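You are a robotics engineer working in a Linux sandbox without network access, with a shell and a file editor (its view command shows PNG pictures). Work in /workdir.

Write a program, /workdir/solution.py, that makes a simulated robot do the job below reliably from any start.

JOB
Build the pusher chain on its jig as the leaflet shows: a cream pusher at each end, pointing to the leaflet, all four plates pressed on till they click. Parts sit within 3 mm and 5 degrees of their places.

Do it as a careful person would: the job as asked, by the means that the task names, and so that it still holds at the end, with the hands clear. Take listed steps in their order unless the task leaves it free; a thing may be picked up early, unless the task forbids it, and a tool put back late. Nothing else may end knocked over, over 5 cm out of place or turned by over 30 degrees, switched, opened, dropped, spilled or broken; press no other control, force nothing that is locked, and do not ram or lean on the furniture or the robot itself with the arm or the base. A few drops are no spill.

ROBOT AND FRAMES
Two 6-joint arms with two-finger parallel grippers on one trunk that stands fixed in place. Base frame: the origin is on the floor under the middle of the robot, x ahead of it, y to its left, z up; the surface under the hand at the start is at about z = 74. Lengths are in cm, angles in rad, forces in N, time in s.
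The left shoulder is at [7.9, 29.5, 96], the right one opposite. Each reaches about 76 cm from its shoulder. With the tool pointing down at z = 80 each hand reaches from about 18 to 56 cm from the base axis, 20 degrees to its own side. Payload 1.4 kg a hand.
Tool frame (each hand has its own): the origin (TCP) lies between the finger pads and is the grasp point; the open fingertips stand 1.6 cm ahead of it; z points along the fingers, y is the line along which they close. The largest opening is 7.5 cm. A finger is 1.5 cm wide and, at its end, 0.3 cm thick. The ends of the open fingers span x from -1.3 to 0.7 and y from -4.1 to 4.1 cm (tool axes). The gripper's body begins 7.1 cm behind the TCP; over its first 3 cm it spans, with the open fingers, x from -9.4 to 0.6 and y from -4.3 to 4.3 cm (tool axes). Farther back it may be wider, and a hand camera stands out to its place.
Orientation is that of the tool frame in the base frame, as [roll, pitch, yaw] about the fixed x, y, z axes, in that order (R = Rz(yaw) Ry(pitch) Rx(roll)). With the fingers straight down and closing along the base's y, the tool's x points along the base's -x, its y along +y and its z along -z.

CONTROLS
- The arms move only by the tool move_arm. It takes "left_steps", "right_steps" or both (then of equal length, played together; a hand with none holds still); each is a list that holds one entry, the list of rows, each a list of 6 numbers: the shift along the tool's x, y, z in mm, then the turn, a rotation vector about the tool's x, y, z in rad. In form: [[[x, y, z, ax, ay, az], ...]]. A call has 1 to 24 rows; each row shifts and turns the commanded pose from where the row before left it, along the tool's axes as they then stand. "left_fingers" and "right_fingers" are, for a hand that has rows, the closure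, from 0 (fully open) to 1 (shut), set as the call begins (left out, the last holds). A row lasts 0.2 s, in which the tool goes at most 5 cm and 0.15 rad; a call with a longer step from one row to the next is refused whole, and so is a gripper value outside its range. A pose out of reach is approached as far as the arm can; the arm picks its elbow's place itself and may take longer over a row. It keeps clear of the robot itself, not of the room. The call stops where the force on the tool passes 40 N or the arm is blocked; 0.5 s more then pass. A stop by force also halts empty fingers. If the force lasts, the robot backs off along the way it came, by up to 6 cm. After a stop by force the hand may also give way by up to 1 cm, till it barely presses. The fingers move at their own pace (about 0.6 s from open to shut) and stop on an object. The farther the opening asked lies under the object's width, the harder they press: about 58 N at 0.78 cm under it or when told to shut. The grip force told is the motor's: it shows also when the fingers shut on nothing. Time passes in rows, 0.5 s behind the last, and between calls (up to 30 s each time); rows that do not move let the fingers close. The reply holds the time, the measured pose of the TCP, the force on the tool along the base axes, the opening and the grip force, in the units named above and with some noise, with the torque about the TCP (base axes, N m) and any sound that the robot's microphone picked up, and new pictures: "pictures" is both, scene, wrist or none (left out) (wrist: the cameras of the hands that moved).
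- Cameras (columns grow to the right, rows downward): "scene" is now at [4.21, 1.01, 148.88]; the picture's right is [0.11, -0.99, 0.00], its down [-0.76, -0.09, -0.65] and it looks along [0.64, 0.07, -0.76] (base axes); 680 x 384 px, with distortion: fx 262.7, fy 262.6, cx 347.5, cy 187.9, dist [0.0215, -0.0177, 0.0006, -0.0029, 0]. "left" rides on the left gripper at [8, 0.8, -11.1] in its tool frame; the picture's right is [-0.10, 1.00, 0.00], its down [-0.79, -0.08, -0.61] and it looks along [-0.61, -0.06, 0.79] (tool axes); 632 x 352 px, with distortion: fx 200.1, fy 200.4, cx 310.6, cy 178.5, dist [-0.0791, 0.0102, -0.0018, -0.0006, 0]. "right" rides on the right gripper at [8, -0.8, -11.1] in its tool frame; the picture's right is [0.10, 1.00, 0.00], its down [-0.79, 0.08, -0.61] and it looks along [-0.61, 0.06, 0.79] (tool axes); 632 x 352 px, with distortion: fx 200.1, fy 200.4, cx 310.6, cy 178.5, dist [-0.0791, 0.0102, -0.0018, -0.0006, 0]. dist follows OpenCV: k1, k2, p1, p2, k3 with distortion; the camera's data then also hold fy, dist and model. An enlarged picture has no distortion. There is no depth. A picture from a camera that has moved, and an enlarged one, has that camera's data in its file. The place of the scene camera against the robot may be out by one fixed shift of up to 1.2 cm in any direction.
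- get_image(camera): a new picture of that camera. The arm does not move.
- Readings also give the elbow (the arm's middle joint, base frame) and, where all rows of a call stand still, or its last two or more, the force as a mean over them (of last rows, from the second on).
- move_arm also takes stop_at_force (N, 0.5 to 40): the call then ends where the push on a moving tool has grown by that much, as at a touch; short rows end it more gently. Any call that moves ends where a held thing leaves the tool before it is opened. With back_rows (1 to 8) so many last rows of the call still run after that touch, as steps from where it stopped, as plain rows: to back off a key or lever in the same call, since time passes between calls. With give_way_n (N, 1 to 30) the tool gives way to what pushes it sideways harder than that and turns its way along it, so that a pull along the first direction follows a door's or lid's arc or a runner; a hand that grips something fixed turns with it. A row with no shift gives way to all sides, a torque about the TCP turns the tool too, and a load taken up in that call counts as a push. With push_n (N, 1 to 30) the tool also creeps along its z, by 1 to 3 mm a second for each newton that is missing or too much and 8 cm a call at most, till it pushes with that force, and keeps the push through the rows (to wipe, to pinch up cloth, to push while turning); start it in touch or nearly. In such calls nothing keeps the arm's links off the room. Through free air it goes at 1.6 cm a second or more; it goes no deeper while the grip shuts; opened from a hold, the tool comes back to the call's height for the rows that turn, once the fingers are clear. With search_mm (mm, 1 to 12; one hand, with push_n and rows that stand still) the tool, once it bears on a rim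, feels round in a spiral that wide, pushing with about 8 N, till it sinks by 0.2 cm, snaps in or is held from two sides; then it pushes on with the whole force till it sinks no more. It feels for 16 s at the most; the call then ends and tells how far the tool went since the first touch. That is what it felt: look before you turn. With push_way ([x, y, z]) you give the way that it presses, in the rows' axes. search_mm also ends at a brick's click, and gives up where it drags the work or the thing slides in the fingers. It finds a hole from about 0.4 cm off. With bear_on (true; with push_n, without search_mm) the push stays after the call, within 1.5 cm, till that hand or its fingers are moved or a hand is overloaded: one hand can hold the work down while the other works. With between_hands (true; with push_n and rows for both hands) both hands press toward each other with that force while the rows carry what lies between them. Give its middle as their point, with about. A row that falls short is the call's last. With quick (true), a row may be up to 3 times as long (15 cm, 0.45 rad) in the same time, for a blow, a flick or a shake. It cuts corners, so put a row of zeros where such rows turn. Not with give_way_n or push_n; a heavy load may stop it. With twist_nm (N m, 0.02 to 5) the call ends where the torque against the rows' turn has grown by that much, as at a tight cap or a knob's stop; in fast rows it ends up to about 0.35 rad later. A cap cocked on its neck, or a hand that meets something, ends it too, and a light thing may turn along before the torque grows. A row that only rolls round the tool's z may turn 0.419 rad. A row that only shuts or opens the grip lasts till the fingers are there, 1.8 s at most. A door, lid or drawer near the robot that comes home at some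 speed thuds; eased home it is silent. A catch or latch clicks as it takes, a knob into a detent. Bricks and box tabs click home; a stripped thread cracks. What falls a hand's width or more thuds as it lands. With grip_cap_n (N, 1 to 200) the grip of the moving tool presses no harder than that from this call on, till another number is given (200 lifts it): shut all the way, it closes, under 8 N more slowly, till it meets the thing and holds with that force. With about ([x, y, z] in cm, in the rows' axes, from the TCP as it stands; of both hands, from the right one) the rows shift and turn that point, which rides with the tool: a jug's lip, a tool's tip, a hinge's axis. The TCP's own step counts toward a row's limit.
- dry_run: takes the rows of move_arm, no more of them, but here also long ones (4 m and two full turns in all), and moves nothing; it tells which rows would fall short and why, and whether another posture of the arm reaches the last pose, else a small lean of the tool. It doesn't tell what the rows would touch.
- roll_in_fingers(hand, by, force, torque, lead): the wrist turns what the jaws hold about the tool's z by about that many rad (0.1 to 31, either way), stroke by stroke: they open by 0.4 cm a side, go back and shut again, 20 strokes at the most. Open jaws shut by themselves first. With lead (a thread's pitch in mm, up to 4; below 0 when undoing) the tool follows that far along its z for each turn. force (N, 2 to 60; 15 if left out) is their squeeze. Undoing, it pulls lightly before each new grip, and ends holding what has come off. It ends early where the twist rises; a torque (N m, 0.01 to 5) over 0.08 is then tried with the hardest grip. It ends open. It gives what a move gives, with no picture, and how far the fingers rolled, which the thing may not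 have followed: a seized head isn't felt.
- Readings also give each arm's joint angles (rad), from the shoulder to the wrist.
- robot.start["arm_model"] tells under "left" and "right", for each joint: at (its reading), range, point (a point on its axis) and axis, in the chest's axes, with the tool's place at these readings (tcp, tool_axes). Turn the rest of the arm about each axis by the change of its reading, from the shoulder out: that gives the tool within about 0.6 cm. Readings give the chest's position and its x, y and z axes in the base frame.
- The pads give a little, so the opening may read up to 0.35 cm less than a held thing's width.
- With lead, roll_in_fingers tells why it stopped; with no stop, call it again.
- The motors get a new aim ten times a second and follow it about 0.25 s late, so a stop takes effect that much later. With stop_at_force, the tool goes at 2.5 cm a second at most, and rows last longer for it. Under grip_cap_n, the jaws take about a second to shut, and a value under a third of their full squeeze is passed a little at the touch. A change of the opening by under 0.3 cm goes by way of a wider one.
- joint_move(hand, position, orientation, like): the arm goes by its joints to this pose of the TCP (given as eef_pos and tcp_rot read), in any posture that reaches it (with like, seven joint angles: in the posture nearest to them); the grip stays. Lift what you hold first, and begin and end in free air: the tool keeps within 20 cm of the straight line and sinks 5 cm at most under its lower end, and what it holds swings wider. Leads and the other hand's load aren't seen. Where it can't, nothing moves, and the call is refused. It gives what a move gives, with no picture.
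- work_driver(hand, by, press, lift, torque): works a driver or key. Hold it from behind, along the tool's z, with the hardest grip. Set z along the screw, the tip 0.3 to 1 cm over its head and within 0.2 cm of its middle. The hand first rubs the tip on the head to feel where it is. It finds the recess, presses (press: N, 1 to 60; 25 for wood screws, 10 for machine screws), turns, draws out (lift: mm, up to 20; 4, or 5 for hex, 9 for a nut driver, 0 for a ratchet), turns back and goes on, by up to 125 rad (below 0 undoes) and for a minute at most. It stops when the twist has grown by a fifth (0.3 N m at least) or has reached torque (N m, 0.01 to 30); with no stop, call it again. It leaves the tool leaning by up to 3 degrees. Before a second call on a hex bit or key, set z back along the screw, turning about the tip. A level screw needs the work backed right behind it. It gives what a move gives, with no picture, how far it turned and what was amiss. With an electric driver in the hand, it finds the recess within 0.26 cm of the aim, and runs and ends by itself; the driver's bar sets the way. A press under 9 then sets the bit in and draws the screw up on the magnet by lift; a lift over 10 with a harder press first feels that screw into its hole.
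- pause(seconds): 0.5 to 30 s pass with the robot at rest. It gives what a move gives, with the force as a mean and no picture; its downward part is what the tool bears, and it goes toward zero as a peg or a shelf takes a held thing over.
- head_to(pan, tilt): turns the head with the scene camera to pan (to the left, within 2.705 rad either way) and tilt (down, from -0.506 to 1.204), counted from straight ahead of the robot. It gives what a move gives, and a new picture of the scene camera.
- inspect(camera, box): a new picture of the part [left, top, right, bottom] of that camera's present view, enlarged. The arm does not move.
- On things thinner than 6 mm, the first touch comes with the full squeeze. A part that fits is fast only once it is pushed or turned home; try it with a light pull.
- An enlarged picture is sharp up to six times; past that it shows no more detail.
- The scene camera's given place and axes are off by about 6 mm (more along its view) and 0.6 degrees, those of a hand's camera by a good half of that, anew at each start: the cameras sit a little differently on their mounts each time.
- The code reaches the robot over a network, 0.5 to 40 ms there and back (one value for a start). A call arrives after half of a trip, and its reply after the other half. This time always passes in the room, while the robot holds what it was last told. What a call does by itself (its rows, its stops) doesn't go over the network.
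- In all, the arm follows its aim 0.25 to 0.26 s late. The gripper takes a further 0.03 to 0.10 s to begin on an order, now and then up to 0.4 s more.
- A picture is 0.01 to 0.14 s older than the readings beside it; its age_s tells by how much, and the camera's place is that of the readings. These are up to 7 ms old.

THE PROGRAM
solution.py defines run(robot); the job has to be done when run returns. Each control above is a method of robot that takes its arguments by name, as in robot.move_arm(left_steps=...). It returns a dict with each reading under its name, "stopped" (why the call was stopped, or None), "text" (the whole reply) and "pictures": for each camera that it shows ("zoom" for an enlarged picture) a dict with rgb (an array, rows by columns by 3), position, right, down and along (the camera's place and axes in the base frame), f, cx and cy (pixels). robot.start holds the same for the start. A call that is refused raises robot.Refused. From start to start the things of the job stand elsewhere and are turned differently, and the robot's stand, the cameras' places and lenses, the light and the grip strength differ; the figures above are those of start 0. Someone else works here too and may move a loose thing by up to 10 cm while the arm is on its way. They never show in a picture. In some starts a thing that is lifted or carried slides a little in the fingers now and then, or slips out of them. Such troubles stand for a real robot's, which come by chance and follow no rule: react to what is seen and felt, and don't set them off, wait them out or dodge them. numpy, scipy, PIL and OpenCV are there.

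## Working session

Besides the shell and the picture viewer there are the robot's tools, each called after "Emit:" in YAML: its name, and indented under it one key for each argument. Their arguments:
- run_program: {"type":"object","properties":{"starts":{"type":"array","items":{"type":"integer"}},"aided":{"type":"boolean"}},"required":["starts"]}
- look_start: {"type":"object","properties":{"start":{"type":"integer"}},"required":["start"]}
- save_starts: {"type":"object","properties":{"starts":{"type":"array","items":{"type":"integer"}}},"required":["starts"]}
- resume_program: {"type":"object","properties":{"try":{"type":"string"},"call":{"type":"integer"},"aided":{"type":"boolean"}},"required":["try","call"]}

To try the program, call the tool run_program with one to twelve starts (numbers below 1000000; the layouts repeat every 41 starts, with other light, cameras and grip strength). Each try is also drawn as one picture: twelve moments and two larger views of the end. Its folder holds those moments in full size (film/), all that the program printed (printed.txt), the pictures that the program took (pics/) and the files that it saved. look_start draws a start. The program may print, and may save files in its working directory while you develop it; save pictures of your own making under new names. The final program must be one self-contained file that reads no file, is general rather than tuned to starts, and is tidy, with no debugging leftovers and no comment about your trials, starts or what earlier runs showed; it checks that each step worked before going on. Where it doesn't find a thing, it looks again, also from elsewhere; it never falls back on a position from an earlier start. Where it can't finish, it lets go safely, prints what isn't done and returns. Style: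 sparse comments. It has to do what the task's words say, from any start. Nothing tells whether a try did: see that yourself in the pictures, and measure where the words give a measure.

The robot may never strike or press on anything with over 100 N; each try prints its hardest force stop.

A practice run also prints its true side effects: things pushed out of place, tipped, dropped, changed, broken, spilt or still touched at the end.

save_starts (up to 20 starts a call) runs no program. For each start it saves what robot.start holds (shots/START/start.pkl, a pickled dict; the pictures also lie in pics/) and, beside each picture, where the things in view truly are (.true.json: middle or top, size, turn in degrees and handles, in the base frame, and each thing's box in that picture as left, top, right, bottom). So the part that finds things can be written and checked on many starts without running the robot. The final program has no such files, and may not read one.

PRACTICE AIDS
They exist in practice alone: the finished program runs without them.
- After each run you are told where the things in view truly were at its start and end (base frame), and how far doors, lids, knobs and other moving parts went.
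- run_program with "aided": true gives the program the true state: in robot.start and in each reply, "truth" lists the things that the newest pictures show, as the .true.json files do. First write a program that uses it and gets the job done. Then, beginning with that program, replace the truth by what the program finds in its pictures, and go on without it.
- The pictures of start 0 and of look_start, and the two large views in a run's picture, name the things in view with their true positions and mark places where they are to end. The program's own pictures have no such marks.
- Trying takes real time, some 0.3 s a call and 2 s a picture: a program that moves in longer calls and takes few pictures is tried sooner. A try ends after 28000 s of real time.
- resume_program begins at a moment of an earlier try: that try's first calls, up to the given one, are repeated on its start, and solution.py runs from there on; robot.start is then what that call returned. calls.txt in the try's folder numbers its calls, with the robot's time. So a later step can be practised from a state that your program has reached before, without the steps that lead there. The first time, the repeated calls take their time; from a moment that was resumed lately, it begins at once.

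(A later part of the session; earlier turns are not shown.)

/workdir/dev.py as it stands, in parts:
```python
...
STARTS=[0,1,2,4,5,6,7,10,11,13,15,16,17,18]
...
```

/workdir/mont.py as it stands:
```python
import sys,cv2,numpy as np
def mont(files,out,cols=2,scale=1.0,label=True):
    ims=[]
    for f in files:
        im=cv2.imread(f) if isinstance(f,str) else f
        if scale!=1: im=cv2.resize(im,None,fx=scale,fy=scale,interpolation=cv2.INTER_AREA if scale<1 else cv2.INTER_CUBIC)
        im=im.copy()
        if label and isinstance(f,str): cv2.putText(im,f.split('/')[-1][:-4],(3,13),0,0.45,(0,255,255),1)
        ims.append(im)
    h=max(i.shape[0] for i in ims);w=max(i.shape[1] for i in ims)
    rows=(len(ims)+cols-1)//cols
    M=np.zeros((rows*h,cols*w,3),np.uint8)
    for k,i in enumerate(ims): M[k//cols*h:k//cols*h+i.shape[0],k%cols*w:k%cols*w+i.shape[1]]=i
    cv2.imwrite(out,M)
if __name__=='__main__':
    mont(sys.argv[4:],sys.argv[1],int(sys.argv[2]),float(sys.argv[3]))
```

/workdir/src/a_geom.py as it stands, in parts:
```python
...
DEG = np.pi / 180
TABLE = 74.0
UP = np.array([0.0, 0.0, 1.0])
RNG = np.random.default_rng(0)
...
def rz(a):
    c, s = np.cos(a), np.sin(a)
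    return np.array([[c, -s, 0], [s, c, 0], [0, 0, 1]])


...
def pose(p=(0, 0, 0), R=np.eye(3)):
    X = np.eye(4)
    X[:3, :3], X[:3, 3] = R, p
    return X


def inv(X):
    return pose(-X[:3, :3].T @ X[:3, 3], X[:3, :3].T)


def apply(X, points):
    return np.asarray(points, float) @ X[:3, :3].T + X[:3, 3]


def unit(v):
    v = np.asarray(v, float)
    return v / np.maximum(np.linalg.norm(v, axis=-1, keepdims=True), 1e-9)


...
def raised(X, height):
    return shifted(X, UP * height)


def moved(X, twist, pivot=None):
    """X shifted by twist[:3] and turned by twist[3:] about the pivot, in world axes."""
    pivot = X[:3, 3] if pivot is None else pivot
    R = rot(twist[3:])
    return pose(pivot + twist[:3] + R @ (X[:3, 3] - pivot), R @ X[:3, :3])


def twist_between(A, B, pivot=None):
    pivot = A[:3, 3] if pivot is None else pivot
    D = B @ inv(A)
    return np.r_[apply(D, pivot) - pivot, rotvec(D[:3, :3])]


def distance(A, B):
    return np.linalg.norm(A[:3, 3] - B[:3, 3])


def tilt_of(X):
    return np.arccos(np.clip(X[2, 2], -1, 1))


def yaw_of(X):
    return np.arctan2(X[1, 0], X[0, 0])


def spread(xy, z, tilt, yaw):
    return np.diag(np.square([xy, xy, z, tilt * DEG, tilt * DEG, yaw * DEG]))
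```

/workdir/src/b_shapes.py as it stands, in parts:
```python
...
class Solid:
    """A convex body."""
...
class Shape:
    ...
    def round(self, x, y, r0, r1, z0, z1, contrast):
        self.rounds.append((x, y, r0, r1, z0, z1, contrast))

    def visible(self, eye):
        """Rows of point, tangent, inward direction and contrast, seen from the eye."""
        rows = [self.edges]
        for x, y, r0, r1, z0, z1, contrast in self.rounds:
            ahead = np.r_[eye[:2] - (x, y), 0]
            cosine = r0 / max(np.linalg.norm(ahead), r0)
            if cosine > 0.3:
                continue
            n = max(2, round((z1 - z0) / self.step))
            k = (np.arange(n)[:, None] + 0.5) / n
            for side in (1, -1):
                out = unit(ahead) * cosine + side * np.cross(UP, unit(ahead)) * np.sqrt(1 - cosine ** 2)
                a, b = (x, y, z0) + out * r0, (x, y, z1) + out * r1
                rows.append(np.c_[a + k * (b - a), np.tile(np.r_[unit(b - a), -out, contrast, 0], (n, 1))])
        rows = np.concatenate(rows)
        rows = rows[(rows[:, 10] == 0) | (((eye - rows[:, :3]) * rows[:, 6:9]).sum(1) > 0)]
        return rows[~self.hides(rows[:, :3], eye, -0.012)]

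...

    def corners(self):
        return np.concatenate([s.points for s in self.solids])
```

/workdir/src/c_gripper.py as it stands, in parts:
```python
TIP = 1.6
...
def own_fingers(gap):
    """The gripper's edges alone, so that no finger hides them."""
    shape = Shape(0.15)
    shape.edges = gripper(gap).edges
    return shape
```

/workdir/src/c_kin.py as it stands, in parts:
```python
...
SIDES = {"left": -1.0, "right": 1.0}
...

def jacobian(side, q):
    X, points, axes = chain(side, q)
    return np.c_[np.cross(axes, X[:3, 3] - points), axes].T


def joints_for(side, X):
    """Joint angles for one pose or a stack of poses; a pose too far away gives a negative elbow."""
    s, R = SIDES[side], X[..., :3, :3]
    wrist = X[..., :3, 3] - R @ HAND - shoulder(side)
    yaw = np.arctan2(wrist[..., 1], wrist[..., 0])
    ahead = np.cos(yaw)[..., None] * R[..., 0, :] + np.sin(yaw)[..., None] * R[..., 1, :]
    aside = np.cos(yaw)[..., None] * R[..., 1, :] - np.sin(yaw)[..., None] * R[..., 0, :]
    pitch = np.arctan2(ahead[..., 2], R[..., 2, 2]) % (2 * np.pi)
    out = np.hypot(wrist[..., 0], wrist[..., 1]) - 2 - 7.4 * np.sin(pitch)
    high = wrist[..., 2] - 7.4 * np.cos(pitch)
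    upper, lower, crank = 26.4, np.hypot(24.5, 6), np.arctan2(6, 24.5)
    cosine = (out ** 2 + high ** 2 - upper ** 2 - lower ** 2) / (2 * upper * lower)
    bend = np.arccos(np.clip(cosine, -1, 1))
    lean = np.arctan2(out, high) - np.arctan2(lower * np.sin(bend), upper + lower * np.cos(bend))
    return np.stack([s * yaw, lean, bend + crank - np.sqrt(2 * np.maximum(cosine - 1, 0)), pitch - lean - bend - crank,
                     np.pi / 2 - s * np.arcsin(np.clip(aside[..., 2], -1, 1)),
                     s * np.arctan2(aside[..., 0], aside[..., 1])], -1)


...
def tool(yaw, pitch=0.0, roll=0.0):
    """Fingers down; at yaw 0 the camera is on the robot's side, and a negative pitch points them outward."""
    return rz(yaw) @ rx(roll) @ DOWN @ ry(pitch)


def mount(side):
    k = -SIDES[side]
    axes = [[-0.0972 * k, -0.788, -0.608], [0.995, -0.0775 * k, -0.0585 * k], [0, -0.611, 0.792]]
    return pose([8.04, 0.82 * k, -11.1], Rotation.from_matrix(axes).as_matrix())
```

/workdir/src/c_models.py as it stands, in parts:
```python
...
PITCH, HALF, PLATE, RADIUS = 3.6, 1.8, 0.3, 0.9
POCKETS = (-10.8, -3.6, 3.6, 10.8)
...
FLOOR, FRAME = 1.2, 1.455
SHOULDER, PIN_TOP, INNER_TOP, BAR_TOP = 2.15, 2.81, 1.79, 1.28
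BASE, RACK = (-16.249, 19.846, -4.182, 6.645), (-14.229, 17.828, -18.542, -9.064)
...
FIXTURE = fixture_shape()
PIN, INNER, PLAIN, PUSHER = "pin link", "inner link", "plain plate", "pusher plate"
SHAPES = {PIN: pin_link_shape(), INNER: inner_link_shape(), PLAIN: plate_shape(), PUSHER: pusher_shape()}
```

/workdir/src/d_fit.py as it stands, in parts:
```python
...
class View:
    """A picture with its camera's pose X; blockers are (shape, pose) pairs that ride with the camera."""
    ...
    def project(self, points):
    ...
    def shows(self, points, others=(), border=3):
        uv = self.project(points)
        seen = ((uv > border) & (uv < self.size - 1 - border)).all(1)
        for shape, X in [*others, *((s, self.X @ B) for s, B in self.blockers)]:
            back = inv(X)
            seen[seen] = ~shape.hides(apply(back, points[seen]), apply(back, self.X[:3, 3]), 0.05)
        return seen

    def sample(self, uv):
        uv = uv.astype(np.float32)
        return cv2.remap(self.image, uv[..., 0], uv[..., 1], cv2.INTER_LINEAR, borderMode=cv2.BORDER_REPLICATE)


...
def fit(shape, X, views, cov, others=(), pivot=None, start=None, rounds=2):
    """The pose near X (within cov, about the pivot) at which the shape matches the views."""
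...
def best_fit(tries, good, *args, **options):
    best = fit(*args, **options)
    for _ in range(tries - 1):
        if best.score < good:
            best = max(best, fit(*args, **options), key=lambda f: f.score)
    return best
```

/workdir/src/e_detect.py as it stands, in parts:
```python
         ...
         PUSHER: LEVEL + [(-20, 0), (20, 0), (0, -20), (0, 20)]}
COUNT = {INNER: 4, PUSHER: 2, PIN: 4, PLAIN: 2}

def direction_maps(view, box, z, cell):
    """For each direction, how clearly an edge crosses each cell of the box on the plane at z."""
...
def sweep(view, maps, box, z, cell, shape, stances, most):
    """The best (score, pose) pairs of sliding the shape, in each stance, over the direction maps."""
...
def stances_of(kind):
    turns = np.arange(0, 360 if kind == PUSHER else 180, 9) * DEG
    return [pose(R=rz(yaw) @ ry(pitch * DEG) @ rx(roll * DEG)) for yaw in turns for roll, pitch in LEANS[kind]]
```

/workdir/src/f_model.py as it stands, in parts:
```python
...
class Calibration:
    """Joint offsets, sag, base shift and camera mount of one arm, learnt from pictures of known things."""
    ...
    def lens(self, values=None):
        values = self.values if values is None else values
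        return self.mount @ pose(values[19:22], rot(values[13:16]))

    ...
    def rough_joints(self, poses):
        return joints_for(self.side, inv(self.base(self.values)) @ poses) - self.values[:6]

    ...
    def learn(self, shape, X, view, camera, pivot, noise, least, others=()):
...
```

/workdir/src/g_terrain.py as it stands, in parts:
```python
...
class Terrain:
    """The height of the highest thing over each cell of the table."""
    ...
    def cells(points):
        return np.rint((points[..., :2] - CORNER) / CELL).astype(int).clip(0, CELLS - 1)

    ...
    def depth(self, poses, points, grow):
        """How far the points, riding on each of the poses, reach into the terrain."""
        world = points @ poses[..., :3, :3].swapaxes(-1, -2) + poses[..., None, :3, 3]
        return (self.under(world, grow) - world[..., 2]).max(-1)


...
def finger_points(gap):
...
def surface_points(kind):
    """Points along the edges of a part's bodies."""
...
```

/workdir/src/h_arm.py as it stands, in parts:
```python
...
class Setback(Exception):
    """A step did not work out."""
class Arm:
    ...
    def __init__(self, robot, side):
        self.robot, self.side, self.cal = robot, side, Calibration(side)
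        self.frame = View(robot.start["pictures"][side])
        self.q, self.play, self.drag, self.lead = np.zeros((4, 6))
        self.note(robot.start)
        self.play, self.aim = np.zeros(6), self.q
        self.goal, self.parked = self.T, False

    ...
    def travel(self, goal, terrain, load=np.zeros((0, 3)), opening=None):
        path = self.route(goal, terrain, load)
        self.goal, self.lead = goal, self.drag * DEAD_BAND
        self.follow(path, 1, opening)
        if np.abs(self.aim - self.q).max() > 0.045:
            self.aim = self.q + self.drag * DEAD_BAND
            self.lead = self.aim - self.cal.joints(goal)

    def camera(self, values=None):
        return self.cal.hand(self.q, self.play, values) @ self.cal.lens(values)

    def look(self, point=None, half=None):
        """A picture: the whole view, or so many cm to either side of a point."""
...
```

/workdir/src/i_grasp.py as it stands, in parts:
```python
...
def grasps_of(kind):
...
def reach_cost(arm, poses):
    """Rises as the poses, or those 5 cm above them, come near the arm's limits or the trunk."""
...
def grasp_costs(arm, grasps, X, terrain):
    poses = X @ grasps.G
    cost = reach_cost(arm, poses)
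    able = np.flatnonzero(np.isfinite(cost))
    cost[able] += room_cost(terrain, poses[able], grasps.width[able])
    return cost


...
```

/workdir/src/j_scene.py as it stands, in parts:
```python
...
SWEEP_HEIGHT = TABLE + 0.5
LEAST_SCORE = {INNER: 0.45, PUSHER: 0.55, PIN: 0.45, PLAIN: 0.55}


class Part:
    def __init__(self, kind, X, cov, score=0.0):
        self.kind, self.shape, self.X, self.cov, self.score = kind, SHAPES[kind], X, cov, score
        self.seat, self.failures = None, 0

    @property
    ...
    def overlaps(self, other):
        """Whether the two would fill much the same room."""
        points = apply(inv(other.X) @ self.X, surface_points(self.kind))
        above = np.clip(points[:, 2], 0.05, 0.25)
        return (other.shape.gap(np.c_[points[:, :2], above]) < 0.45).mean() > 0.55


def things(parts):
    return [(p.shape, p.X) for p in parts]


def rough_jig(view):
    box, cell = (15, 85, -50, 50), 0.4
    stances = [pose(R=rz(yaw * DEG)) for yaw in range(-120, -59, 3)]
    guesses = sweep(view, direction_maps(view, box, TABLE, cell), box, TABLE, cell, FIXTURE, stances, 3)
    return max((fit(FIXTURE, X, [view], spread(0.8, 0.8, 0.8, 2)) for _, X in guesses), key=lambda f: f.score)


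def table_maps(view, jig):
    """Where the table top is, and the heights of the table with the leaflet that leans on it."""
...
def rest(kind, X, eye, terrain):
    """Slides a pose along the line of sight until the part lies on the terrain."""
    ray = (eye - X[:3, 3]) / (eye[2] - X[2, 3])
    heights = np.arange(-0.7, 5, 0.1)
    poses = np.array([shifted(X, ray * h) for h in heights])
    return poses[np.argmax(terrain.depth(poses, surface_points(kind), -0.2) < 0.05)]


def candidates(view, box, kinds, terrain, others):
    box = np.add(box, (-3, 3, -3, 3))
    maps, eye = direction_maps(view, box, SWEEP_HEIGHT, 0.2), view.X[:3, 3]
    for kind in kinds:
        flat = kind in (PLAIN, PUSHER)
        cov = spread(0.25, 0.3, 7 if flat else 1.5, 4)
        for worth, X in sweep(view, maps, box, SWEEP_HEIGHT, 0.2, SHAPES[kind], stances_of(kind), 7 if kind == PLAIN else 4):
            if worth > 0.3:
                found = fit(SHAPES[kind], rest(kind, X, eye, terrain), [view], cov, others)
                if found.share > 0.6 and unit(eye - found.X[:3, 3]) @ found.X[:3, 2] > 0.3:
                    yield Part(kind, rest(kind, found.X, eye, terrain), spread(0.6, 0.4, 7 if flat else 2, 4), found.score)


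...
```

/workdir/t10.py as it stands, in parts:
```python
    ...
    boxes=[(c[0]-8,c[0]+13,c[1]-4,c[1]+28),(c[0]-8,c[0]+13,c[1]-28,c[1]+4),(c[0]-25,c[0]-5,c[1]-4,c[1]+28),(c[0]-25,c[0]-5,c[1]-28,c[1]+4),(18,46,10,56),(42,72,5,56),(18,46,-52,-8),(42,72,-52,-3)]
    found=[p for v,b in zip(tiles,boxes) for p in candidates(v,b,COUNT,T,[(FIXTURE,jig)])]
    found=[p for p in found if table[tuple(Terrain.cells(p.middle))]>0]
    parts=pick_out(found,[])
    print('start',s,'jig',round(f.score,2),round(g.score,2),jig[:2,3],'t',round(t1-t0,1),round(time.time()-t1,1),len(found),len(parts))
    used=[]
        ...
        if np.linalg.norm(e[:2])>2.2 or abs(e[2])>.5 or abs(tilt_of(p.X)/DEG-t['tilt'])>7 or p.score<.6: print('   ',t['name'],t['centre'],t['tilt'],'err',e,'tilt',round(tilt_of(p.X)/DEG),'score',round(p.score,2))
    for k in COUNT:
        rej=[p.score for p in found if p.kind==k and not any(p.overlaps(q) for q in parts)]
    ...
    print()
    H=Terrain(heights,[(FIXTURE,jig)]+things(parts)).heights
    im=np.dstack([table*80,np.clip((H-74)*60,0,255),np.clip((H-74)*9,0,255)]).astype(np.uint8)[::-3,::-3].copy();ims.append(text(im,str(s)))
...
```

View /workdir/tmp/c.png

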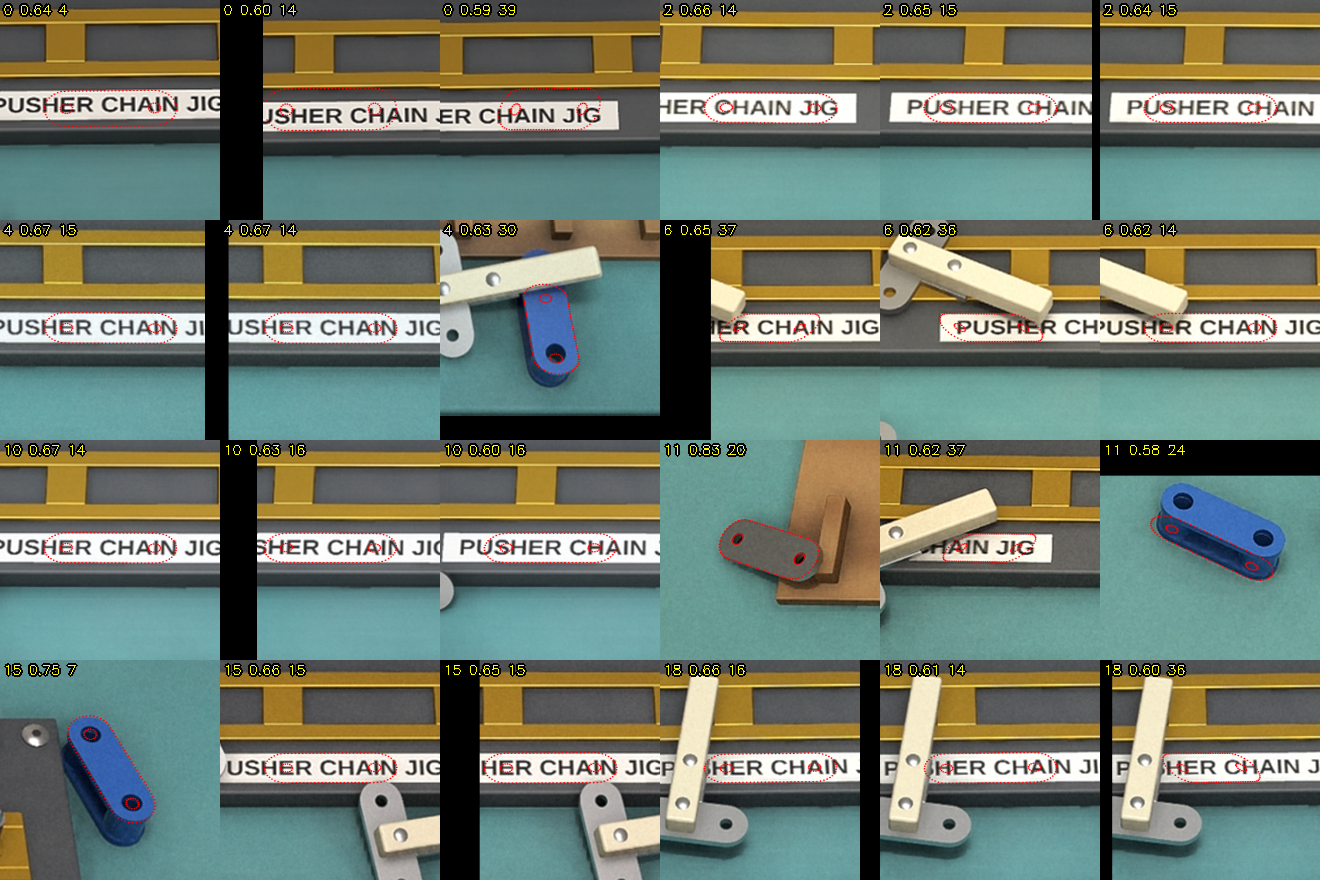

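```bash
cd /workdir; python - <<'EOF'
import re
s=open('src/j_scene.py').read()
s=s.replace('''LEAST_SCORE = {INNER: 0.45, PUSHER: 0.55, PIN: 0.45, PLAIN: 0.55}
''','''LEAST_SCORE = {PUSHER: 0.6, INNER: 0.4, PIN: 0.45, PLAIN: 0.55}
MIDRIFF = [(x, y, PLATE) for x in (-1, -0.5, 0, 0.5, 1) for y in (-0.45, 0, 0.45)]
FACES = {PIN: np.array(MIDRIFF), PLAIN: np.array(MIDRIFF), INNER: np.add(MIDRIFF, (0, 0, INNER_TOP - PLATE)),
         PUSHER: np.array([(x, y, BAR_TOP) for x in (-0.25, 0.25) for y in (1, 1.4, 3, 3.7, 4.4, 5.1, 5.8)])}
''')
s=s.replace('''        self.seat, self.failures = None, 0
''','''        self.seat, self.twin, self.failures = None, None, 0
''')
a=s.index('def candidates');
s=s[:a]+'''def face_share(view, kind, X, others=()):
    """How much of a part's top face has one even colour of the right kind."""
    points = apply(X, FACES[kind])
    points = points[view.shows(points, [(SHAPES[kind], raised(X, -0.1)), *others])]
    if len(points) < 3:
        return 0.5
    colour = view.sample(view.project(points)[None])[0]
    light = colour.sum(1) + 1
    hue = colour / light[:, None]
    right = hue[:, 2] > 0.45 if kind == INNER else np.linalg.norm(hue - 1 / 3, axis=1) < 0.085
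    return (right & (np.abs(np.log(light / np.median(light))) < 0.25)).mean()


def mirrored(X, eye):
    """The other lean of a plate that looks the same from the eye."""
    top = apply(X, (0, 0, PLATE))
    ray = unit(eye - top)
    R = (np.eye(3) - 2 * np.outer(ray, ray)) @ X[:3, :3] * (1, 1, -1)
    return pose(top - R[:, 2] * PLATE, R)


def hanging(kind, X, terrain):
    """The gap under the higher half of a leaning part."""
    points = apply(X, surface_points(kind))
    upper = points[(points - apply(X, MIDDLE[kind]))[:, :2] @ X[:2, 2] <= 0]
    return max((upper[:, 2] - terrain.under(upper, 0.3)).min(), 0)


def candidates(view, maps, box, kind, terrain, table, others):
    """Places in the box where a part of this kind fits the picture."""
    eye, flat, tried = view.X[:3, 3], kind in (PLAIN, PUSHER), 0
    for worth, X in sweep(view, maps, box, SWEEP_HEIGHT, 0.2, SHAPES[kind], stances_of(kind), 60):
        if worth < 0.27 or tried > 6 or not table[tuple(Terrain.cells(X[:3, 3]))] or face_share(view, kind, X) < 0.45:
            continue
        tried += 1
        found = fit(SHAPES[kind], rest(kind, X, eye, terrain), [view], spread(0.25, 0.3, 7 if flat else 1.5, 4), others)
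        if found.share > 0.5 and unit(eye - found.X[:3, 3]) @ found.X[:3, 2] > 0.25:
            score = found.score * min(face_share(view, kind, found.X, others) + 0.3, 1) * min(found.share + 0.2, 1)
            part = Part(kind, rest(kind, found.X, eye, terrain), spread(0.6, 0.4, 7 if flat else 2, 4), score)
            if kind == PLAIN and tilt_of(mirrored(found.X, eye)) < 65 * DEG:
                part.twin = rest(kind, mirrored(found.X, eye), eye, terrain)
            yield part


def recognise(tiles, terrain, table, jig, known):
    """Adds the best matches in the (view, box) tiles to the known parts, until the set is whole."""
    parts = list(known)
    maps = [direction_maps(view, box, SWEEP_HEIGHT, 0.2) for view, box in tiles]
    for kind, count in COUNT.items():
        if sum(p.kind == kind for p in parts) == count:
            continue
        others = [(FIXTURE, jig)] + things(p for p in parts if p.kind == PUSHER and kind in (INNER, PIN))
        found = [p for (view, box), m in zip(tiles, maps) for p in candidates(view, m, box, kind, terrain, table, others)]
        for part in sorted(found, key=lambda p: -p.score):
            room = not any(part.overlaps(p) for p in parts)
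            if room and part.score > LEAST_SCORE[kind] and sum(p.kind == kind for p in parts) < count:
                parts.append(part)
        print("  ", kind, np.round([p.score for p in parts if p.kind == kind], 2), "next", round(max([p.score for p in found if not any(p.overlaps(q) for q in parts)], default=0), 2), end="")  #DBG
    print()  #DBG
    for part in parts:
        if part.twin is not None and part not in known:
            under = Terrain(terrain.heights, things(p for p in parts if p is not part))
            if hanging(PLAIN, part.X, under) > hanging(PLAIN, part.twin, under) + 0.2:
                part.X, part.twin = part.twin, part.X
    return parts
'''
open('src/j_scene.py','w').write(s)
s=open('src/e_detect.py').read()
s=s.replace("COUNT = {INNER: 4, PUSHER: 2, PIN: 4, PLAIN: 2}","COUNT = {PUSHER: 2, INNER: 4, PIN: 4, PLAIN: 2}")
open('src/e_detect.py','w').write(s)
s=open('t10.py').read()
a=s.index("    found=[p for v,b");b=s.index("    print('start'")
s=s[:a]+"    parts=recognise([(v,np.add(b,(-3,3,-3,3))) for v,b in zip(tiles,boxes)],T,table,jig,[]);found=[]\n"+s[b:]
a=s.index("    for k in COUNT:");b=s.index("    H=Terrain")
s=s[:a]+s[b:]
open('t10.py','w').write(s)
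EOF
export OMP_NUM_THREADS=1 OPENBLAS_NUM_THREADS=1; python t10.py 0 > tmp/o0 2>&1 & python t10.py 1 > tmp/o1 2>&1; wait; cat tmp/o0 tmp/o1
```

```text
   pusher plate [0.94 0.93] next 0.46   inner link [0.85 0.81 0.8  0.8 ] next 0.06   pin link [0.84 0.81 0.68 0.68] next 0.4   plain plate [0.98 0.9 ] next 0.63
start 0 jig 0.82 0.91 [52.361  2.266] t 0.6 9.9 0 12
    plain plate [32.1, 6.8, 74.2] 0 err [-0.293  0.247  0.47 ] tilt 34 score 0.9
   pusher plate [0.91 0.88] next 0.46   inner link [0.8  0.8  0.79 0.74] next 0   pin link [0.78 0.72 0.71 0.69] next 0.41   plain plate [0.99 0.96] next 0.69
start 2 jig 0.79 0.88 [52.504  7.135] t 0.4 11.5 0 12
   pusher plate [0.94 0.88] next 0.51   inner link [0.87 0.85 0.82 0.81] next 0   pin link [0.85 0.84 0.66 0.62] next 0.41   plain plate [0.98 0.96] next 0.62
start 5 jig 0.77 0.83 [41.969  7.029] t 0.6 10.5 0 12
   pusher plate [0.94 0.91] next 0.55   inner link [0.85 0.85 0.82 0.81] next 0   pin link [0.87 0.82 0.64 0.64] next 0.42   plain plate [0.98 0.98] next 0.71
start 7 jig 0.73 0.81 [42.861 -3.609] t 0.5 12.4 0 12
   pusher plate [0.94 0.9 ] next 0.51   inner link [0.9  0.88 0.81 0.8 ] next 0   pin link [0.88 0.82 0.7  0.67] next 0.35   plain plate [0.92 0.83] next 0.65
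start 11 jig 0.75 0.79 [57.283 11.654] t 0.6 12.0 0 12
   pusher plate [0.92 0.87] next 0.48   inner link [0.83 0.81 0.8  0.79] next 0   pin link [0.86 0.85 0.74 0.69] next 0.41   plain plate [0.97 0.96] next 0.71
start 15 jig 0.79 0.87 [51.725 -3.232] t 0.5 12.8 0 12
   pusher plate [0.91 0.86] next 0.51   inner link [0.86 0.82 0.82 0.74] next 0   pin link [0.83 0.82 0.65 0.64] next 0.42   plain plate [0.98 0.7 ] next 0.64
start 17 jig 0.83 0.86 [42.163  7.008] t 0.7 12.3 0 12
    plain plate [28.8, 16.9, 75.3] 44 err [-0.412  0.287 -0.099] tilt 35 score 0.7
   pusher plate [0.94 0.88] next 0.45   inner link [0.86 0.85 0.85 0.84] next 0   pin link [0.83 0.73 0.7  0.7 ] next 0.39   plain plate [1.   0.91] next 0.63
start 1 jig 0.83 0.89 [47.495  6.219] t 0.6 12.1 0 12
   pusher plate [0.91 0.89] next 0.43   inner link [0.84 0.78 0.75 0.67] next 0   pin link [0.81 0.69 0.67 0.67] next 0.42   plain plate [1.   0.96] next 0.71
start 4 jig 0.82 0.9 [49.161 -3.237] t 0.4 12.5 0 12
   pusher plate [0.93 0.89] next 0.55   inner link [0.88 0.82 0.8  0.8 ] next 0.17   pin link [0.8  0.75 0.67 0.63] next 0.45   plain plate [0.99 0.99] next 0.66
start 6 jig 0.74 0.84 [56.618  1.326] t 0.6 11.0 0 12
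   pusher plate [0.93 0.92] next 0.45   inner link [0.84 0.82 0.78 0.74] next 0   pin link [0.85 0.81 0.71 0.7 ] next 0.39   plain plate [0.99 0.98] next 0.68
start 10 jig 0.83 0.9 [51.9    6.938] t 0.6 12.9 0 12
   pusher plate [0.95 0.92] next 0.37   inner link [0.78 0.77 0.7  0.7 ] next 0.09   pin link [0.76 0.76 0.73 0.68] next 0.37   plain plate [0.97 0.85] next 0.48
start 13 jig 0.75 0.82 [57.678  1.159] t 0.6 11.4 0 12
   pusher plate [0.94 0.93] next 0.42   inner link [0.83 0.83 0.82 0.79] next 0.25   pin link [0.78 0.69 0.68 0.67] next 0.35   plain plate [0.97 0.89] next 0.7
start 16 jig 0.8 0.84 [47.113  7.675] t 0.6 12.5 0 12
    plain plate [29.5, 19.1, 75.6] 39 err [-0.691  0.788  0.354] tilt 28 score 0.89
   pusher plate [0.94 0.91] next 0.52   inner link [0.8  0.79 0.79 0.76] next 0.1   pin link [0.86 0.85 0.76 0.69] next 0.44   plain plate [0.98 0.97] next 0.69
start 18 jig 0.77 0.84 [53.873 -3.067] t 0.4 9.8 0 12
    inner link [68.2, -47.8, 74.9] 0 err [ 2.259 -0.089  0.039] tilt 2 score 0.79
```

```bash
cd /workdir; python - <<'EOF'
s=open('src/b_shapes.py').read()
s=s.replace('''    def visible(self, eye):''','''    def add(self, other, X):
        """Takes in another shape that stands upright at the pose X."""
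        self.solids += [Solid(apply(X, solid.points)) for solid in other.solids]
        e, R = other.edges, X[:3, :3]
        self.edges = np.r_[self.edges, np.c_[apply(X, e[:, :3]), e[:, 3:6] @ R.T, e[:, 6:9] @ R.T, e[:, 9:]]]
        for x, y, r0, r1, z0, z1, contrast in other.rounds:
            self.round(*apply(X, (x, y, 0))[:2], r0, r1, z0 + X[2, 3], z1 + X[2, 3], contrast)

    def visible(self, eye):''')
s=s.replace('''

    def corners(self):
        return np.concatenate([s.points for s in self.solids])
''','\n')
open('src/b_shapes.py','w').write(s)
s=open('src/c_kin.py').read()
a=s.index('def jacobian');b=s.index('def joints_for')
open('src/c_kin.py','w').write(s[:a]+s[b:])
EOF
cat > src/k_bench.py <<'EOF'


# ---------------------------------------------------------------- what is known of the bench

SEEN_TILT = 0.56 * DEG


class Bench:
    """The jig, the table and the parts. The jig is the anchor: both arms are calibrated against it."""

    def __init__(self, robot):
        self.robot, self.parts, self.ghosts, self.rise = robot, [], [], 0.0
        self.arms = [Arm(robot, side) for side in SIDES]
        self.ground = Terrain(np.full(CELLS, TABLE))

    def terrain(self, without=None):
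        return Terrain(self.ground.heights, things(p for p in self.parts if p is not without))

    def others(self, without=None):
        return [(FIXTURE, self.jig)] + things(p for p in self.parts if p is not without)

    def park(self, but=None):
        for arm in self.arms:
            if arm is not but and not arm.parked:
                s = -SIDES[arm.side]
                arm.travel(pose([13.5, 50 * s, 96], tool(70 * DEG * s, -15 * DEG)), self.terrain())
                arm.parked = True

    def scene(self, box=None):
        """The scene camera's whole view, or its view of a box on the table."""
        if box is None:
            picture = self.robot.get_image(camera="scene")["pictures"]["scene"]
        else:
            uv = self.whole.project([(x, y, TABLE + 1) for x in box[:2] for y in box[2:]]).clip(0, self.whole.size)
            picture = self.robot.inspect(camera="scene", box=[int(v) for v in (*uv.min(0), *uv.max(0))])["pictures"]["zoom"]
        view = View(picture)
        view.X = raised(view.X, self.rise)
        return view

    def find_jig(self):
        self.park()
        for pan, tilt in ((0, 1.05), (0, 0.9), (0.3, 1.0), (-0.3, 1.0)):
            self.whole = View(self.robot.head_to(pan=pan, tilt=tilt)["pictures"]["scene"])
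            rough = rough_jig(self.whole)
            x, y = rough.X[:2, 3]
            found = best_fit(3, 0.7, FIXTURE, rough.X, [self.scene((x - 21, x + 9, y - 23, y + 19))], spread(0.4, 0.6, 0.6, 0.6))
            if found.score > 0.5:
                self.jig, self.rise = pose([*found.X[:2, 3], TABLE], rz(yaw_of(found.X))), TABLE - found.X[2, 3]
                self.whole.X = raised(self.whole.X, self.rise)
                table, heights = table_maps(self.whole, self.jig)
                self.table, self.ground = Terrain(table), Terrain(heights, [(FIXTURE, self.jig)])
                return
        raise Setback("the jig is nowhere to be seen")

    def survey(self):
        """Finds all loose parts anew with the scene camera."""
        self.park()
        x, y = self.jig[:2, 3]
        boxes = [(x + a, x + b, y + c, y + d) for a, b in ((-27, -4), (-11, 12)) for c, d in ((-30, 2), (-6, 26))]
        boxes += [(x + a, x + b, y + c, y + d) for a, b in ((-27, 2), (-5, 26)) for c, d in ((-61, -23), (19, 57))]
        boxes += [(x + 5, x + 26, y - 30, y + 26)]
        tiles = [(self.scene(box), box) for box in boxes]
        seated = [p for p in self.parts if p.seat]
        self.parts = recognise(tiles, self.ground, self.table.heights, self.jig, seated, self.ghosts)
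        for part in self.parts[len(seated):]:
            part.cov = part.cov + spread(0.012 * distance(part.X, self.jig), 0, 0, 0)
        report_parts(self)  #DBG

    def stations(self, arm, targets, count):
        """Poses from which the hand's camera sees the targets, each as unlike the others as can be."""
        terrain, s, poses = self.terrain(), -SIDES[arm.side], []
        for target in targets[RNG.integers(len(targets), size=1500)]:
            R = tool(s * RNG.uniform(-110, 110) * DEG, RNG.uniform(-30, 20) * DEG, RNG.uniform(-10, 10) * DEG)
            sight = R @ arm.cal.mount[:3, 2] + RNG.uniform(-0.25, 0.25, 3)
            height = RNG.uniform(10, 15) + (R @ arm.cal.mount[:3, 3])[2]
            poses.append(pose(target + sight * height / min(sight[2], -0.5) - R @ arm.cal.mount[:3, 3], R))
        poses = np.array(poses)
        poses = poses[(reach_cost(arm, poses) < 0.6) & (terrain.depth(poses, np.r_[BULK, finger_points(OPEN)], 3.0) < -4)]
        if not len(poses):
            return poses
        q = arm.cal.rough_joints(poses) * (2, 2, 2, 2, 2, 1)
        chosen = [np.argmin(np.linalg.norm(q - q.mean(0), axis=1))]
        while len(chosen) < count:
            chosen.append(np.argmax(np.linalg.norm(q[:, None] - q[chosen], axis=2).min(1)))
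        return poses[chosen]

    def calibrate(self, arm):
        self.park(but=arm)
        terrain, s = self.terrain(), -SIDES[arm.side]
        for opening, y in ((2.2, 32), (OPEN, 32), (2.2, 40)):
            arm.travel(pose([self.jig[0, 3] - 15, y * s, 90], tool(0)), terrain, opening=opening)
            view = arm.look(apply(arm.T, (0, 0, -0.5)), 4 + opening / 2.5)
            view.X, view.blockers = arm.cal.lens(), []
            arm.cal.learn(own_fingers(round(arm.gap, 2)), np.eye(4), view, arm.cal.lens, UP * TIP, spread(0.02, 0.04, 0.6, 0.6), 0.55)
        seen, learnt = moved(self.jig, np.r_[0, 0, 0, 0, SEEN_TILT, 0]), 0
        for station in self.stations(arm, apply(self.jig, [(-8 * s, -3, 1), (0, -3, 1)]), 14):
            try:
                arm.travel(station, terrain)
            except Setback:
                continue
            learnt += arm.cal.learn(FIXTURE, seen, arm.look(), arm.camera, seen[:3, 3], VIEW_NOISE, 0.4, things(self.parts))
            arm.goal = arm.T
            if learnt == 8:
                break
        if learnt < 4:
            raise Setback(f"the {arm.side} hand's camera does not make out the jig")

    def locate(self, arm, part):
        """Refines a loose part's pose with the hand's camera."""
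        view = arm.look(part.middle, 7 if part.kind == PUSHER or part.cov[0, 0] > 0.1 else 5.5)
        others = [(shape, raised(X, -0.25)) for shape, X in self.others(part)]
        fits = [best_fit(3, 0.75, part.shape, X, [view], part.cov, others, part.middle, rounds=3)
                for X in (part.X, part.twin) if X is not None]
        found = max(fits, key=lambda f: f.score * min(f.share + 0.5, 1))
        face = face_share(view, part.kind, found.X, others)
        log(f"locate {part.kind} {[round(f.score, 2) for f in fits]} face {face:.2f} share {found.share:.2f} tilt {tilt_of(found.X) / DEG:.1f} z {found.X[2, 3]:.2f} d {twist_between(part.X, found.X) * [10, 10, 10, 57, 57, 57]}", view, [(part.shape, found.X)])  #DBG
        if found.score * min(face + 0.5, 1) < LEAST_SCORE[part.kind] or found.share < 0.25:
            return False
        part.cov = np.linalg.inv(np.linalg.inv(part.cov) + found.info / 25) + spread(0.08, 0.08, 0.3, 0.3)
        part.X, part.twin = found.X, None
        return True
EOF
cat > src/l_plan.py <<'EOF'


# ---------------------------------------------------------------- planning a transfer

DETOUR = 1.5


class Move:
    """An arm takes a part by the grasp G and sets it down at the pose X, which is its seat or a free spot."""

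    def __init__(self, cost=np.inf, arm=None, G=None, width=None, X=None, final=False):
        self.cost, self.arm, self.G, self.width, self.X, self.final = cost, arm, G, width, X, final


def free_spots(bench, kind, terrain, count):
    """Level places for a part on the table or the rack, with the cost of lying near the table's edge."""
    n = 8000
    poses = np.tile(bench.jig, (n, 1, 1))
    poses[:, :3, :3] = Rotation.from_rotvec(np.outer(RNG.integers(24, size=n) * 15 * DEG, UP)).as_matrix()
    poses[:, :2, 3] += np.c_[RNG.uniform(-24, 6, n), RNG.normal(0, 25, n)]
    points = surface_points(kind)[::2] @ poses[:, :3, :3].swapaxes(1, 2) + poses[:, None, :3, 3]
    high, low = terrain.under(points, 1.0).max(1), terrain.under(points, -0.5).min(1)
    poses[:, 2, 3] = low
    level = (high - low < 0.03) & (low < TABLE + 0.7) & (bench.table.under(points, -2.0).min(1) > 0)
    chosen = np.flatnonzero(level)[:count]
    return poses[chosen], 0.6 * (1 - bench.table.under(points[chosen], -5.0).min(1))


def covered(part, terrain):
    points = apply(part.X, surface_points(part.kind))
    return (terrain.under(points, -0.1) > points[:, 2] + 0.5).mean()


def plan(bench, part, seats=(), arms=None):
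    """The cheapest next move of a part toward one of the seats; with no seats, to any free spot."""
    grasps, terrain = grasps_of(part.kind), bench.terrain(part)
    doubt = 8 * covered(part, terrain) + part.failures
    take, give, best = {}, {}, Move()
    for arm in bench.arms:
        whim = RNG.random(len(grasps.G)) * min(part.failures, 3)
        take[arm] = grasps.risk + grasp_costs(arm, grasps, part.X, terrain) + doubt + whim
        take[arm] += 0 if arms is None or arm in arms else np.inf
        give[arm] = np.full(len(grasps.G), np.inf)
        for X in seats:
            cost = grasp_costs(arm, grasps, X, terrain) + grasps.risk
            give[arm] = np.minimum(give[arm], cost)
            g = np.argmin(take[arm] + cost)
            if take[arm][g] + cost[g] < best.cost:
                best = Move(take[arm][g] + cost[g], arm, grasps.G[g], grasps.width[g], X, True)
    least = min(t.min() for t in take.values())
    if best.cost <= least + DETOUR or least == np.inf:
        return best
    spots, edge = free_spots(bench, part.kind, terrain, 400)
    edge += 0.01 * np.linalg.norm(spots[:, :2, 3] - (part.X[:2, 3] + bench.jig[:2, 3]) / 2, axis=1)

    def leg(costs, at, exact):
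        """For each spot, the least cost over arms and grasps, and which arm and grasp have it."""
        table = np.full((len(at), len(bench.arms), len(grasps.G)), np.inf)
        for a, arm in enumerate(bench.arms):
            some = np.argsort(costs[arm])[:min(np.isfinite(costs[arm]).sum(), 60)]
            table[:, a, some] = costs[arm][some] + (
                grasp_costs(arm, grasps[some], at[0], terrain) if exact else reach_cost(arm, at[:, None] @ grasps.G[some]))
        table = table.reshape(len(at), -1)
        return table.min(1), table.argmin(1)

    def both(at, exact):
        first, which = leg(take, at, exact)
        second = leg({arm: give[arm] + grasps.risk for arm in give}, at, exact)[0].clip(max=30) if seats else 0
        return first + second + DETOUR, which

    bound = both(spots, False)[0] + edge if len(spots) else []
    for i in np.argsort(bound)[:40]:
        if bound[i] >= best.cost:
            break
        cost, which = both(spots[i:i + 1], True)
        a, g = divmod(which[0], len(grasps.G))
        if cost[0] + edge[i] < best.cost:
            best = Move(cost[0] + edge[i], bench.arms[a], grasps.G[g], grasps.width[g], spots[i])
    return best


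class Seat:
    """A place in the chain, in the jig's frame. A part coming down may first touch at entry and is let go at release."""

    def __init__(self, kind, x, z, entry, release):
        self.kind, self.x, self.z, self.entry, self.release = kind, x, z, entry, release
        self.turns = (0,) if kind == PUSHER else (0, np.pi)

    def pose(self, z=None, turn=0):
        return pose([self.x, 0, self.z if z is None else z], rz(turn))


PIN_SEATS = [Seat(PIN, x, FLOOR, FRAME, FLOOR) for x in POCKETS]
INNER_SEATS = [Seat(INNER, x + PITCH, FLOOR + PLATE, FLOOR + PIN_TOP, FLOOR + PLATE) for x in POCKETS]
PLAIN_SEATS = [Seat(PLAIN, x, FLOOR + SHOULDER, FLOOR + PIN_TOP, FLOOR + 2.42) for x in POCKETS[1:3]]
PUSHER_SEATS = [Seat(PUSHER, x, FLOOR + SHOULDER, FLOOR + PIN_TOP, FLOOR + 2.42) for x in POCKETS[::3]]
STAGES = PIN_SEATS, INNER_SEATS, PLAIN_SEATS, PUSHER_SEATS


def on_jig(bench, part):
    x, y, _ = apply(inv(bench.jig) @ part.X, surface_points(part.kind)).T
    return ((x > BASE[0] - 0.5) & (x < BASE[1] + 0.5) & (y > BASE[2] + 0.5) & (y < BASE[3])).any()
EOF
python - <<'EOF'
s=open('/workdir/src/j_scene.py').read()
s=s.replace("def recognise(tiles, terrain, table, jig, known):","def recognise(tiles, terrain, table, jig, known, ghosts=()):")
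s=s.replace("room = not any(part.overlaps(p) for p in parts)","room = not any(part.overlaps(p) for p in parts + [g for g in ghosts if g.kind == kind])")
open('/workdir/src/j_scene.py','w').write(s)
EOF
cat > t13.py <<'EOF'
exec(open('dev.py').read())
S={**pickle.load(open('surv0.pkl','rb')),**pickle.load(open('surv1.pkl','rb'))}
class A:
    def __init__(s,side):s.side=side;s.cal=Calibration(side)
def fake(s):
    b=Bench.__new__(Bench);d=S[s];b.jig=d['jig'];b.arms=[A(k) for k in SIDES];b.parts=[Part(k,X,None) for k,X in d['parts']]
    b.table=Terrain(np.kron(d['table'],np.ones((5,5))));b.ground=Terrain(np.kron(d['heights'],np.ones((5,5))),[(FIXTURE,b.jig)]);return b
def desc(m):
    T=m.X@m.G;return f"{m.arm.side[0]}{m.width}/{np.arccos(-T[2,2])/DEG:.0f}{'' if m.final else '>'}({m.cost:.1f})"
if __name__=='__main__':
  for s in STARTS[int(sys.argv[1])::2]:
    t0=time.time();b=fake(s);out=[]
    while True:
        c=[p for p in b.parts if on_jig(b,p)]
        if not c:break
        m,p=min(((plan(b,p),p) for p in c),key=lambda a:a[0].cost)
        if m.cost==np.inf:out.append('NOCLEAR '+p.kind+str(round(tilt_of(p.X)/DEG)));b.parts.remove(p);continue
        out.append('clr:'+desc(m));p.X=m.X
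    for st in STAGES:
        out.append('|')
        for seat in st:
            c=[p for p in b.parts if p.kind==seat.kind and not p.seat];T=[b.jig@seat.pose(seat.release,t) for t in seat.turns]
            if not c:continue
            m,p=min(((plan(b,p,T),p) for p in c),key=lambda a:a[0].cost)
            for k in range(4):
                if m.cost==np.inf:out.append(f'FAIL{p.X[:2,3].round()}t{tilt_of(p.X)/DEG:.0f}');break
                out.append(desc(m));p.X=m.X
                if m.final:break
                m=plan(b,p,T)
            p.seat=seat;p.X=b.jig@seat.pose()
    print(s,b.jig[:2,3].round(),round(time.time()-t0),' '.join(out))
EOF
export OMP_NUM_THREADS=1 OPENBLAS_NUM_THREADS=1; python t13.py 0 > tmp/o0 2>&1 & python t13.py 1 > tmp/o1 2>&1; wait; cat tmp/o0 tmp/o1
```

```text
0 [52.  2.] 10 | l4.38/8(0.3) l4.38/15(0.5) l4.38/30(1.4) l4.38/8>(2.2) r4.38/15(0.4) | r1.8/8>(2.2) l1.8/15(0.5) r5.4/30(2.2) r1.8/8(0.3) r1.8/0(0.0) | l1.8/23(1.9) r5.4/23(3.1) | l1.2/15(0.4) r1.2/23(0.8)
2 [53.  7.] 11 clr:r1.8/23>(2.5) | l4.38/8(0.1) l4.38/15(0.3) l4.38/23(0.8) l0.78/38(4.1) | r1.8/0>(1.7) l1.8/8(0.2) r1.8/8>(2.1) l1.8/15(0.5) r1.8/30(1.7) r1.8/8(0.2) | r1.8/8>(2.5) l1.8/8(0.5) l5.4/0>(3.2) l1.8/8(0.7) | l1.2/15(0.5) r1.2/23(1.1)
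5 [42.  7.] 8 clr:l1.2/0>(1.7) clr:l1.8/0>(1.8) clr:r1.8/8>(2.4) | l4.38/0(0.0) l4.38/0(0.0) l4.38/0(0.0) l4.38/8(0.2) | r1.8/30(1.6) r1.8/15(0.5) r1.8/0(0.0) r1.8/0(0.0) | l1.8/0(0.3) r1.8/8(0.6) | l1.2/0(0.0) l1.2/15(0.4)
7 [43. -4.] 8 clr:r1.2/0>(1.7) clr:r1.8/0>(1.9) | l4.38/0(0.0) l4.38/8(0.1) l4.38/15(0.7) l4.38/0>(1.6) r4.38/0(0.0) | r1.8/8(0.3) r1.8/0(0.0) r1.8/0(0.0) r1.8/0(0.0) | r1.8/8(0.4) r1.8/0(0.3) | l1.2/0(0.4) r1.2/0(0.0)
11 [57. 12.] 9 clr:l1.2/15>(1.8) clr:l1.2/15>(1.9) | l4.38/15(0.4) l4.38/23(0.8) l4.38/23(1.0) l4.38/38(2.2) | r1.8/15>(2.3) l1.8/15(0.6) l5.4/30(2.3) l5.4/38(3.1) r5.4/30(2.4) | l1.8/23(1.0) r5.4/0>(4.3) l1.8/30(1.7) | l1.2/23(0.8) l1.2/38(2.4)
15 [52. -3.] 8 clr:l1.2/8>(1.7) clr:r5.4/8>(2.3) | l4.38/15(0.4) l4.38/23(0.9) l4.38/0>(2.0) r4.38/15(0.4) l4.38/0>(1.8) r4.38/8(0.2) | r1.8/38(2.3) r1.8/15(0.5) r1.8/8(0.1) r1.8/0(0.3) | l1.8/23(1.0) r1.8/0(0.3) | l1.2/23(0.8) r1.2/15(0.4)
17 [42.  7.] 7 clr:l1.8/30>(3.6) | l4.38/0(0.0) l4.38/0(0.0) l4.38/0(0.0) l4.38/8(0.3) | l1.8/8(0.4) r1.8/15(0.5) r1.8/0(0.0) r1.8/0(0.0) | l1.8/0(0.3) l5.4/8(2.0) | l1.2/8(0.0) r1.2/0(0.2)
/workdir/t13.py:9: RuntimeWarning: invalid value encountered in arccos
  T=m.X@m.G;return f"{m.arm.side[0]}{m.width}/{np.arccos(-T[2,2])/DEG:.0f}{'' if m.final else '>'}({m.cost:.1f})"
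1 [47.  6.] 9 | l4.38/0(0.0) l4.38/8(0.1) l4.38/8(0.3) l4.38/23(0.9) | l1.8/23(0.8) r1.8/30(1.4) r1.8/15(0.4) r1.8/0(0.0) | l1.8/23(1.8) l5.4/15(2.5) | l1.2/8>(1.9) l1.2/8(0.1) l1.2/38>(5.3) r1.2/15(0.4)
4 [49. -3.] 8 | l4.38/8(0.1) l4.38/15(0.6) l4.38/30(1.5) l4.38/8>(1.8) r4.38/8(0.1) | r1.8/30(1.5) r1.8/15(0.4) r1.8/0(0.0) r5.4/0(4.1) | l1.8/23(1.7) r1.8/8(1.6) | l1.2/15(0.4) r1.2/8(0.4)
6 [57.  1.] 9 clr:r1.2/38>(3.0) | l4.38/23(0.8) l4.38/30(1.4) l4.38/38(2.3) l4.38/0>(3.1) r4.38/23(0.8) | l1.8/23(0.6) r5.4/38(3.0) r1.8/45(3.3) FAIL[67. -6.]t2 | l1.8/8>(3.5) l1.8/30(1.6) r1.8/0>(3.8) r1.8/30(1.7) | r1.2/38>(4.5) l1.2/23(1.1) r1.2/nan>(3.1) r1.2/30(1.4)
10 [52.  7.] 10 | l4.38/8(0.1) l4.38/15(0.3) l4.38/23(0.8) l4.38/30(1.5) | r1.8/8>(2.0) l1.8/15(0.3) r1.8/0>(2.1) l1.8/15(0.4) r1.8/30(1.5) r1.8/8(0.2) | r1.8/8>(2.4) l1.8/0(0.6) l5.4/8>(3.7) l1.8/8(0.8) | l1.2/0>(2.1) l1.2/15(0.3) r1.2/23>(3.4) r1.2/23(0.9)
13 [58.  1.] 11 clr:r1.2/45>(4.1) | l4.38/23(0.8) l4.38/30(1.4) l4.38/38(2.5) l4.38/0>(3.3) r4.38/23(1.0) | l5.4/23(2.0) r5.4/38(3.1) r5.4/30(2.2) r1.8/23(0.8) | l1.8/15>(6.8) l5.4/30(4.4) r1.8/0>(7.5) r5.4/38(5.6) | l1.2/23(2.0) r1.2/30(1.5)
16 [47.  8.] 7 clr:l1.2/0>(1.7) | l4.38/0(0.0) l4.38/0(0.0) l4.38/8(0.1) l4.38/23(0.8) | l1.8/30(1.4) r1.8/30(1.5) r1.8/15(0.5) r1.8/15(0.8) | l1.8/0(0.0) r1.8/23(2.9) | l1.2/0(0.0) r1.2/15(0.9)
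18 [54. -3.] 11 clr:r1.2/8>(1.7) clr:r1.8/8>(1.8) clr:l1.2/23>(2.1) clr:l1.8/23>(2.6) | l4.38/15(0.6) l4.38/30(1.4) l4.38/0>(2.4) r4.38/23(0.9) l4.38/8>(2.6) r4.38/15(0.8) | r1.8/23>(2.6) l1.8/15(0.4) r1.8/15(0.5) r1.8/23(0.9) FAIL[ 70. -48.]t2 | r1.8/23(1.3) r1.8/8>(2.6) r1.8/15(0.6) | l1.2/23(0.9) r1.2/15(0.7)
```

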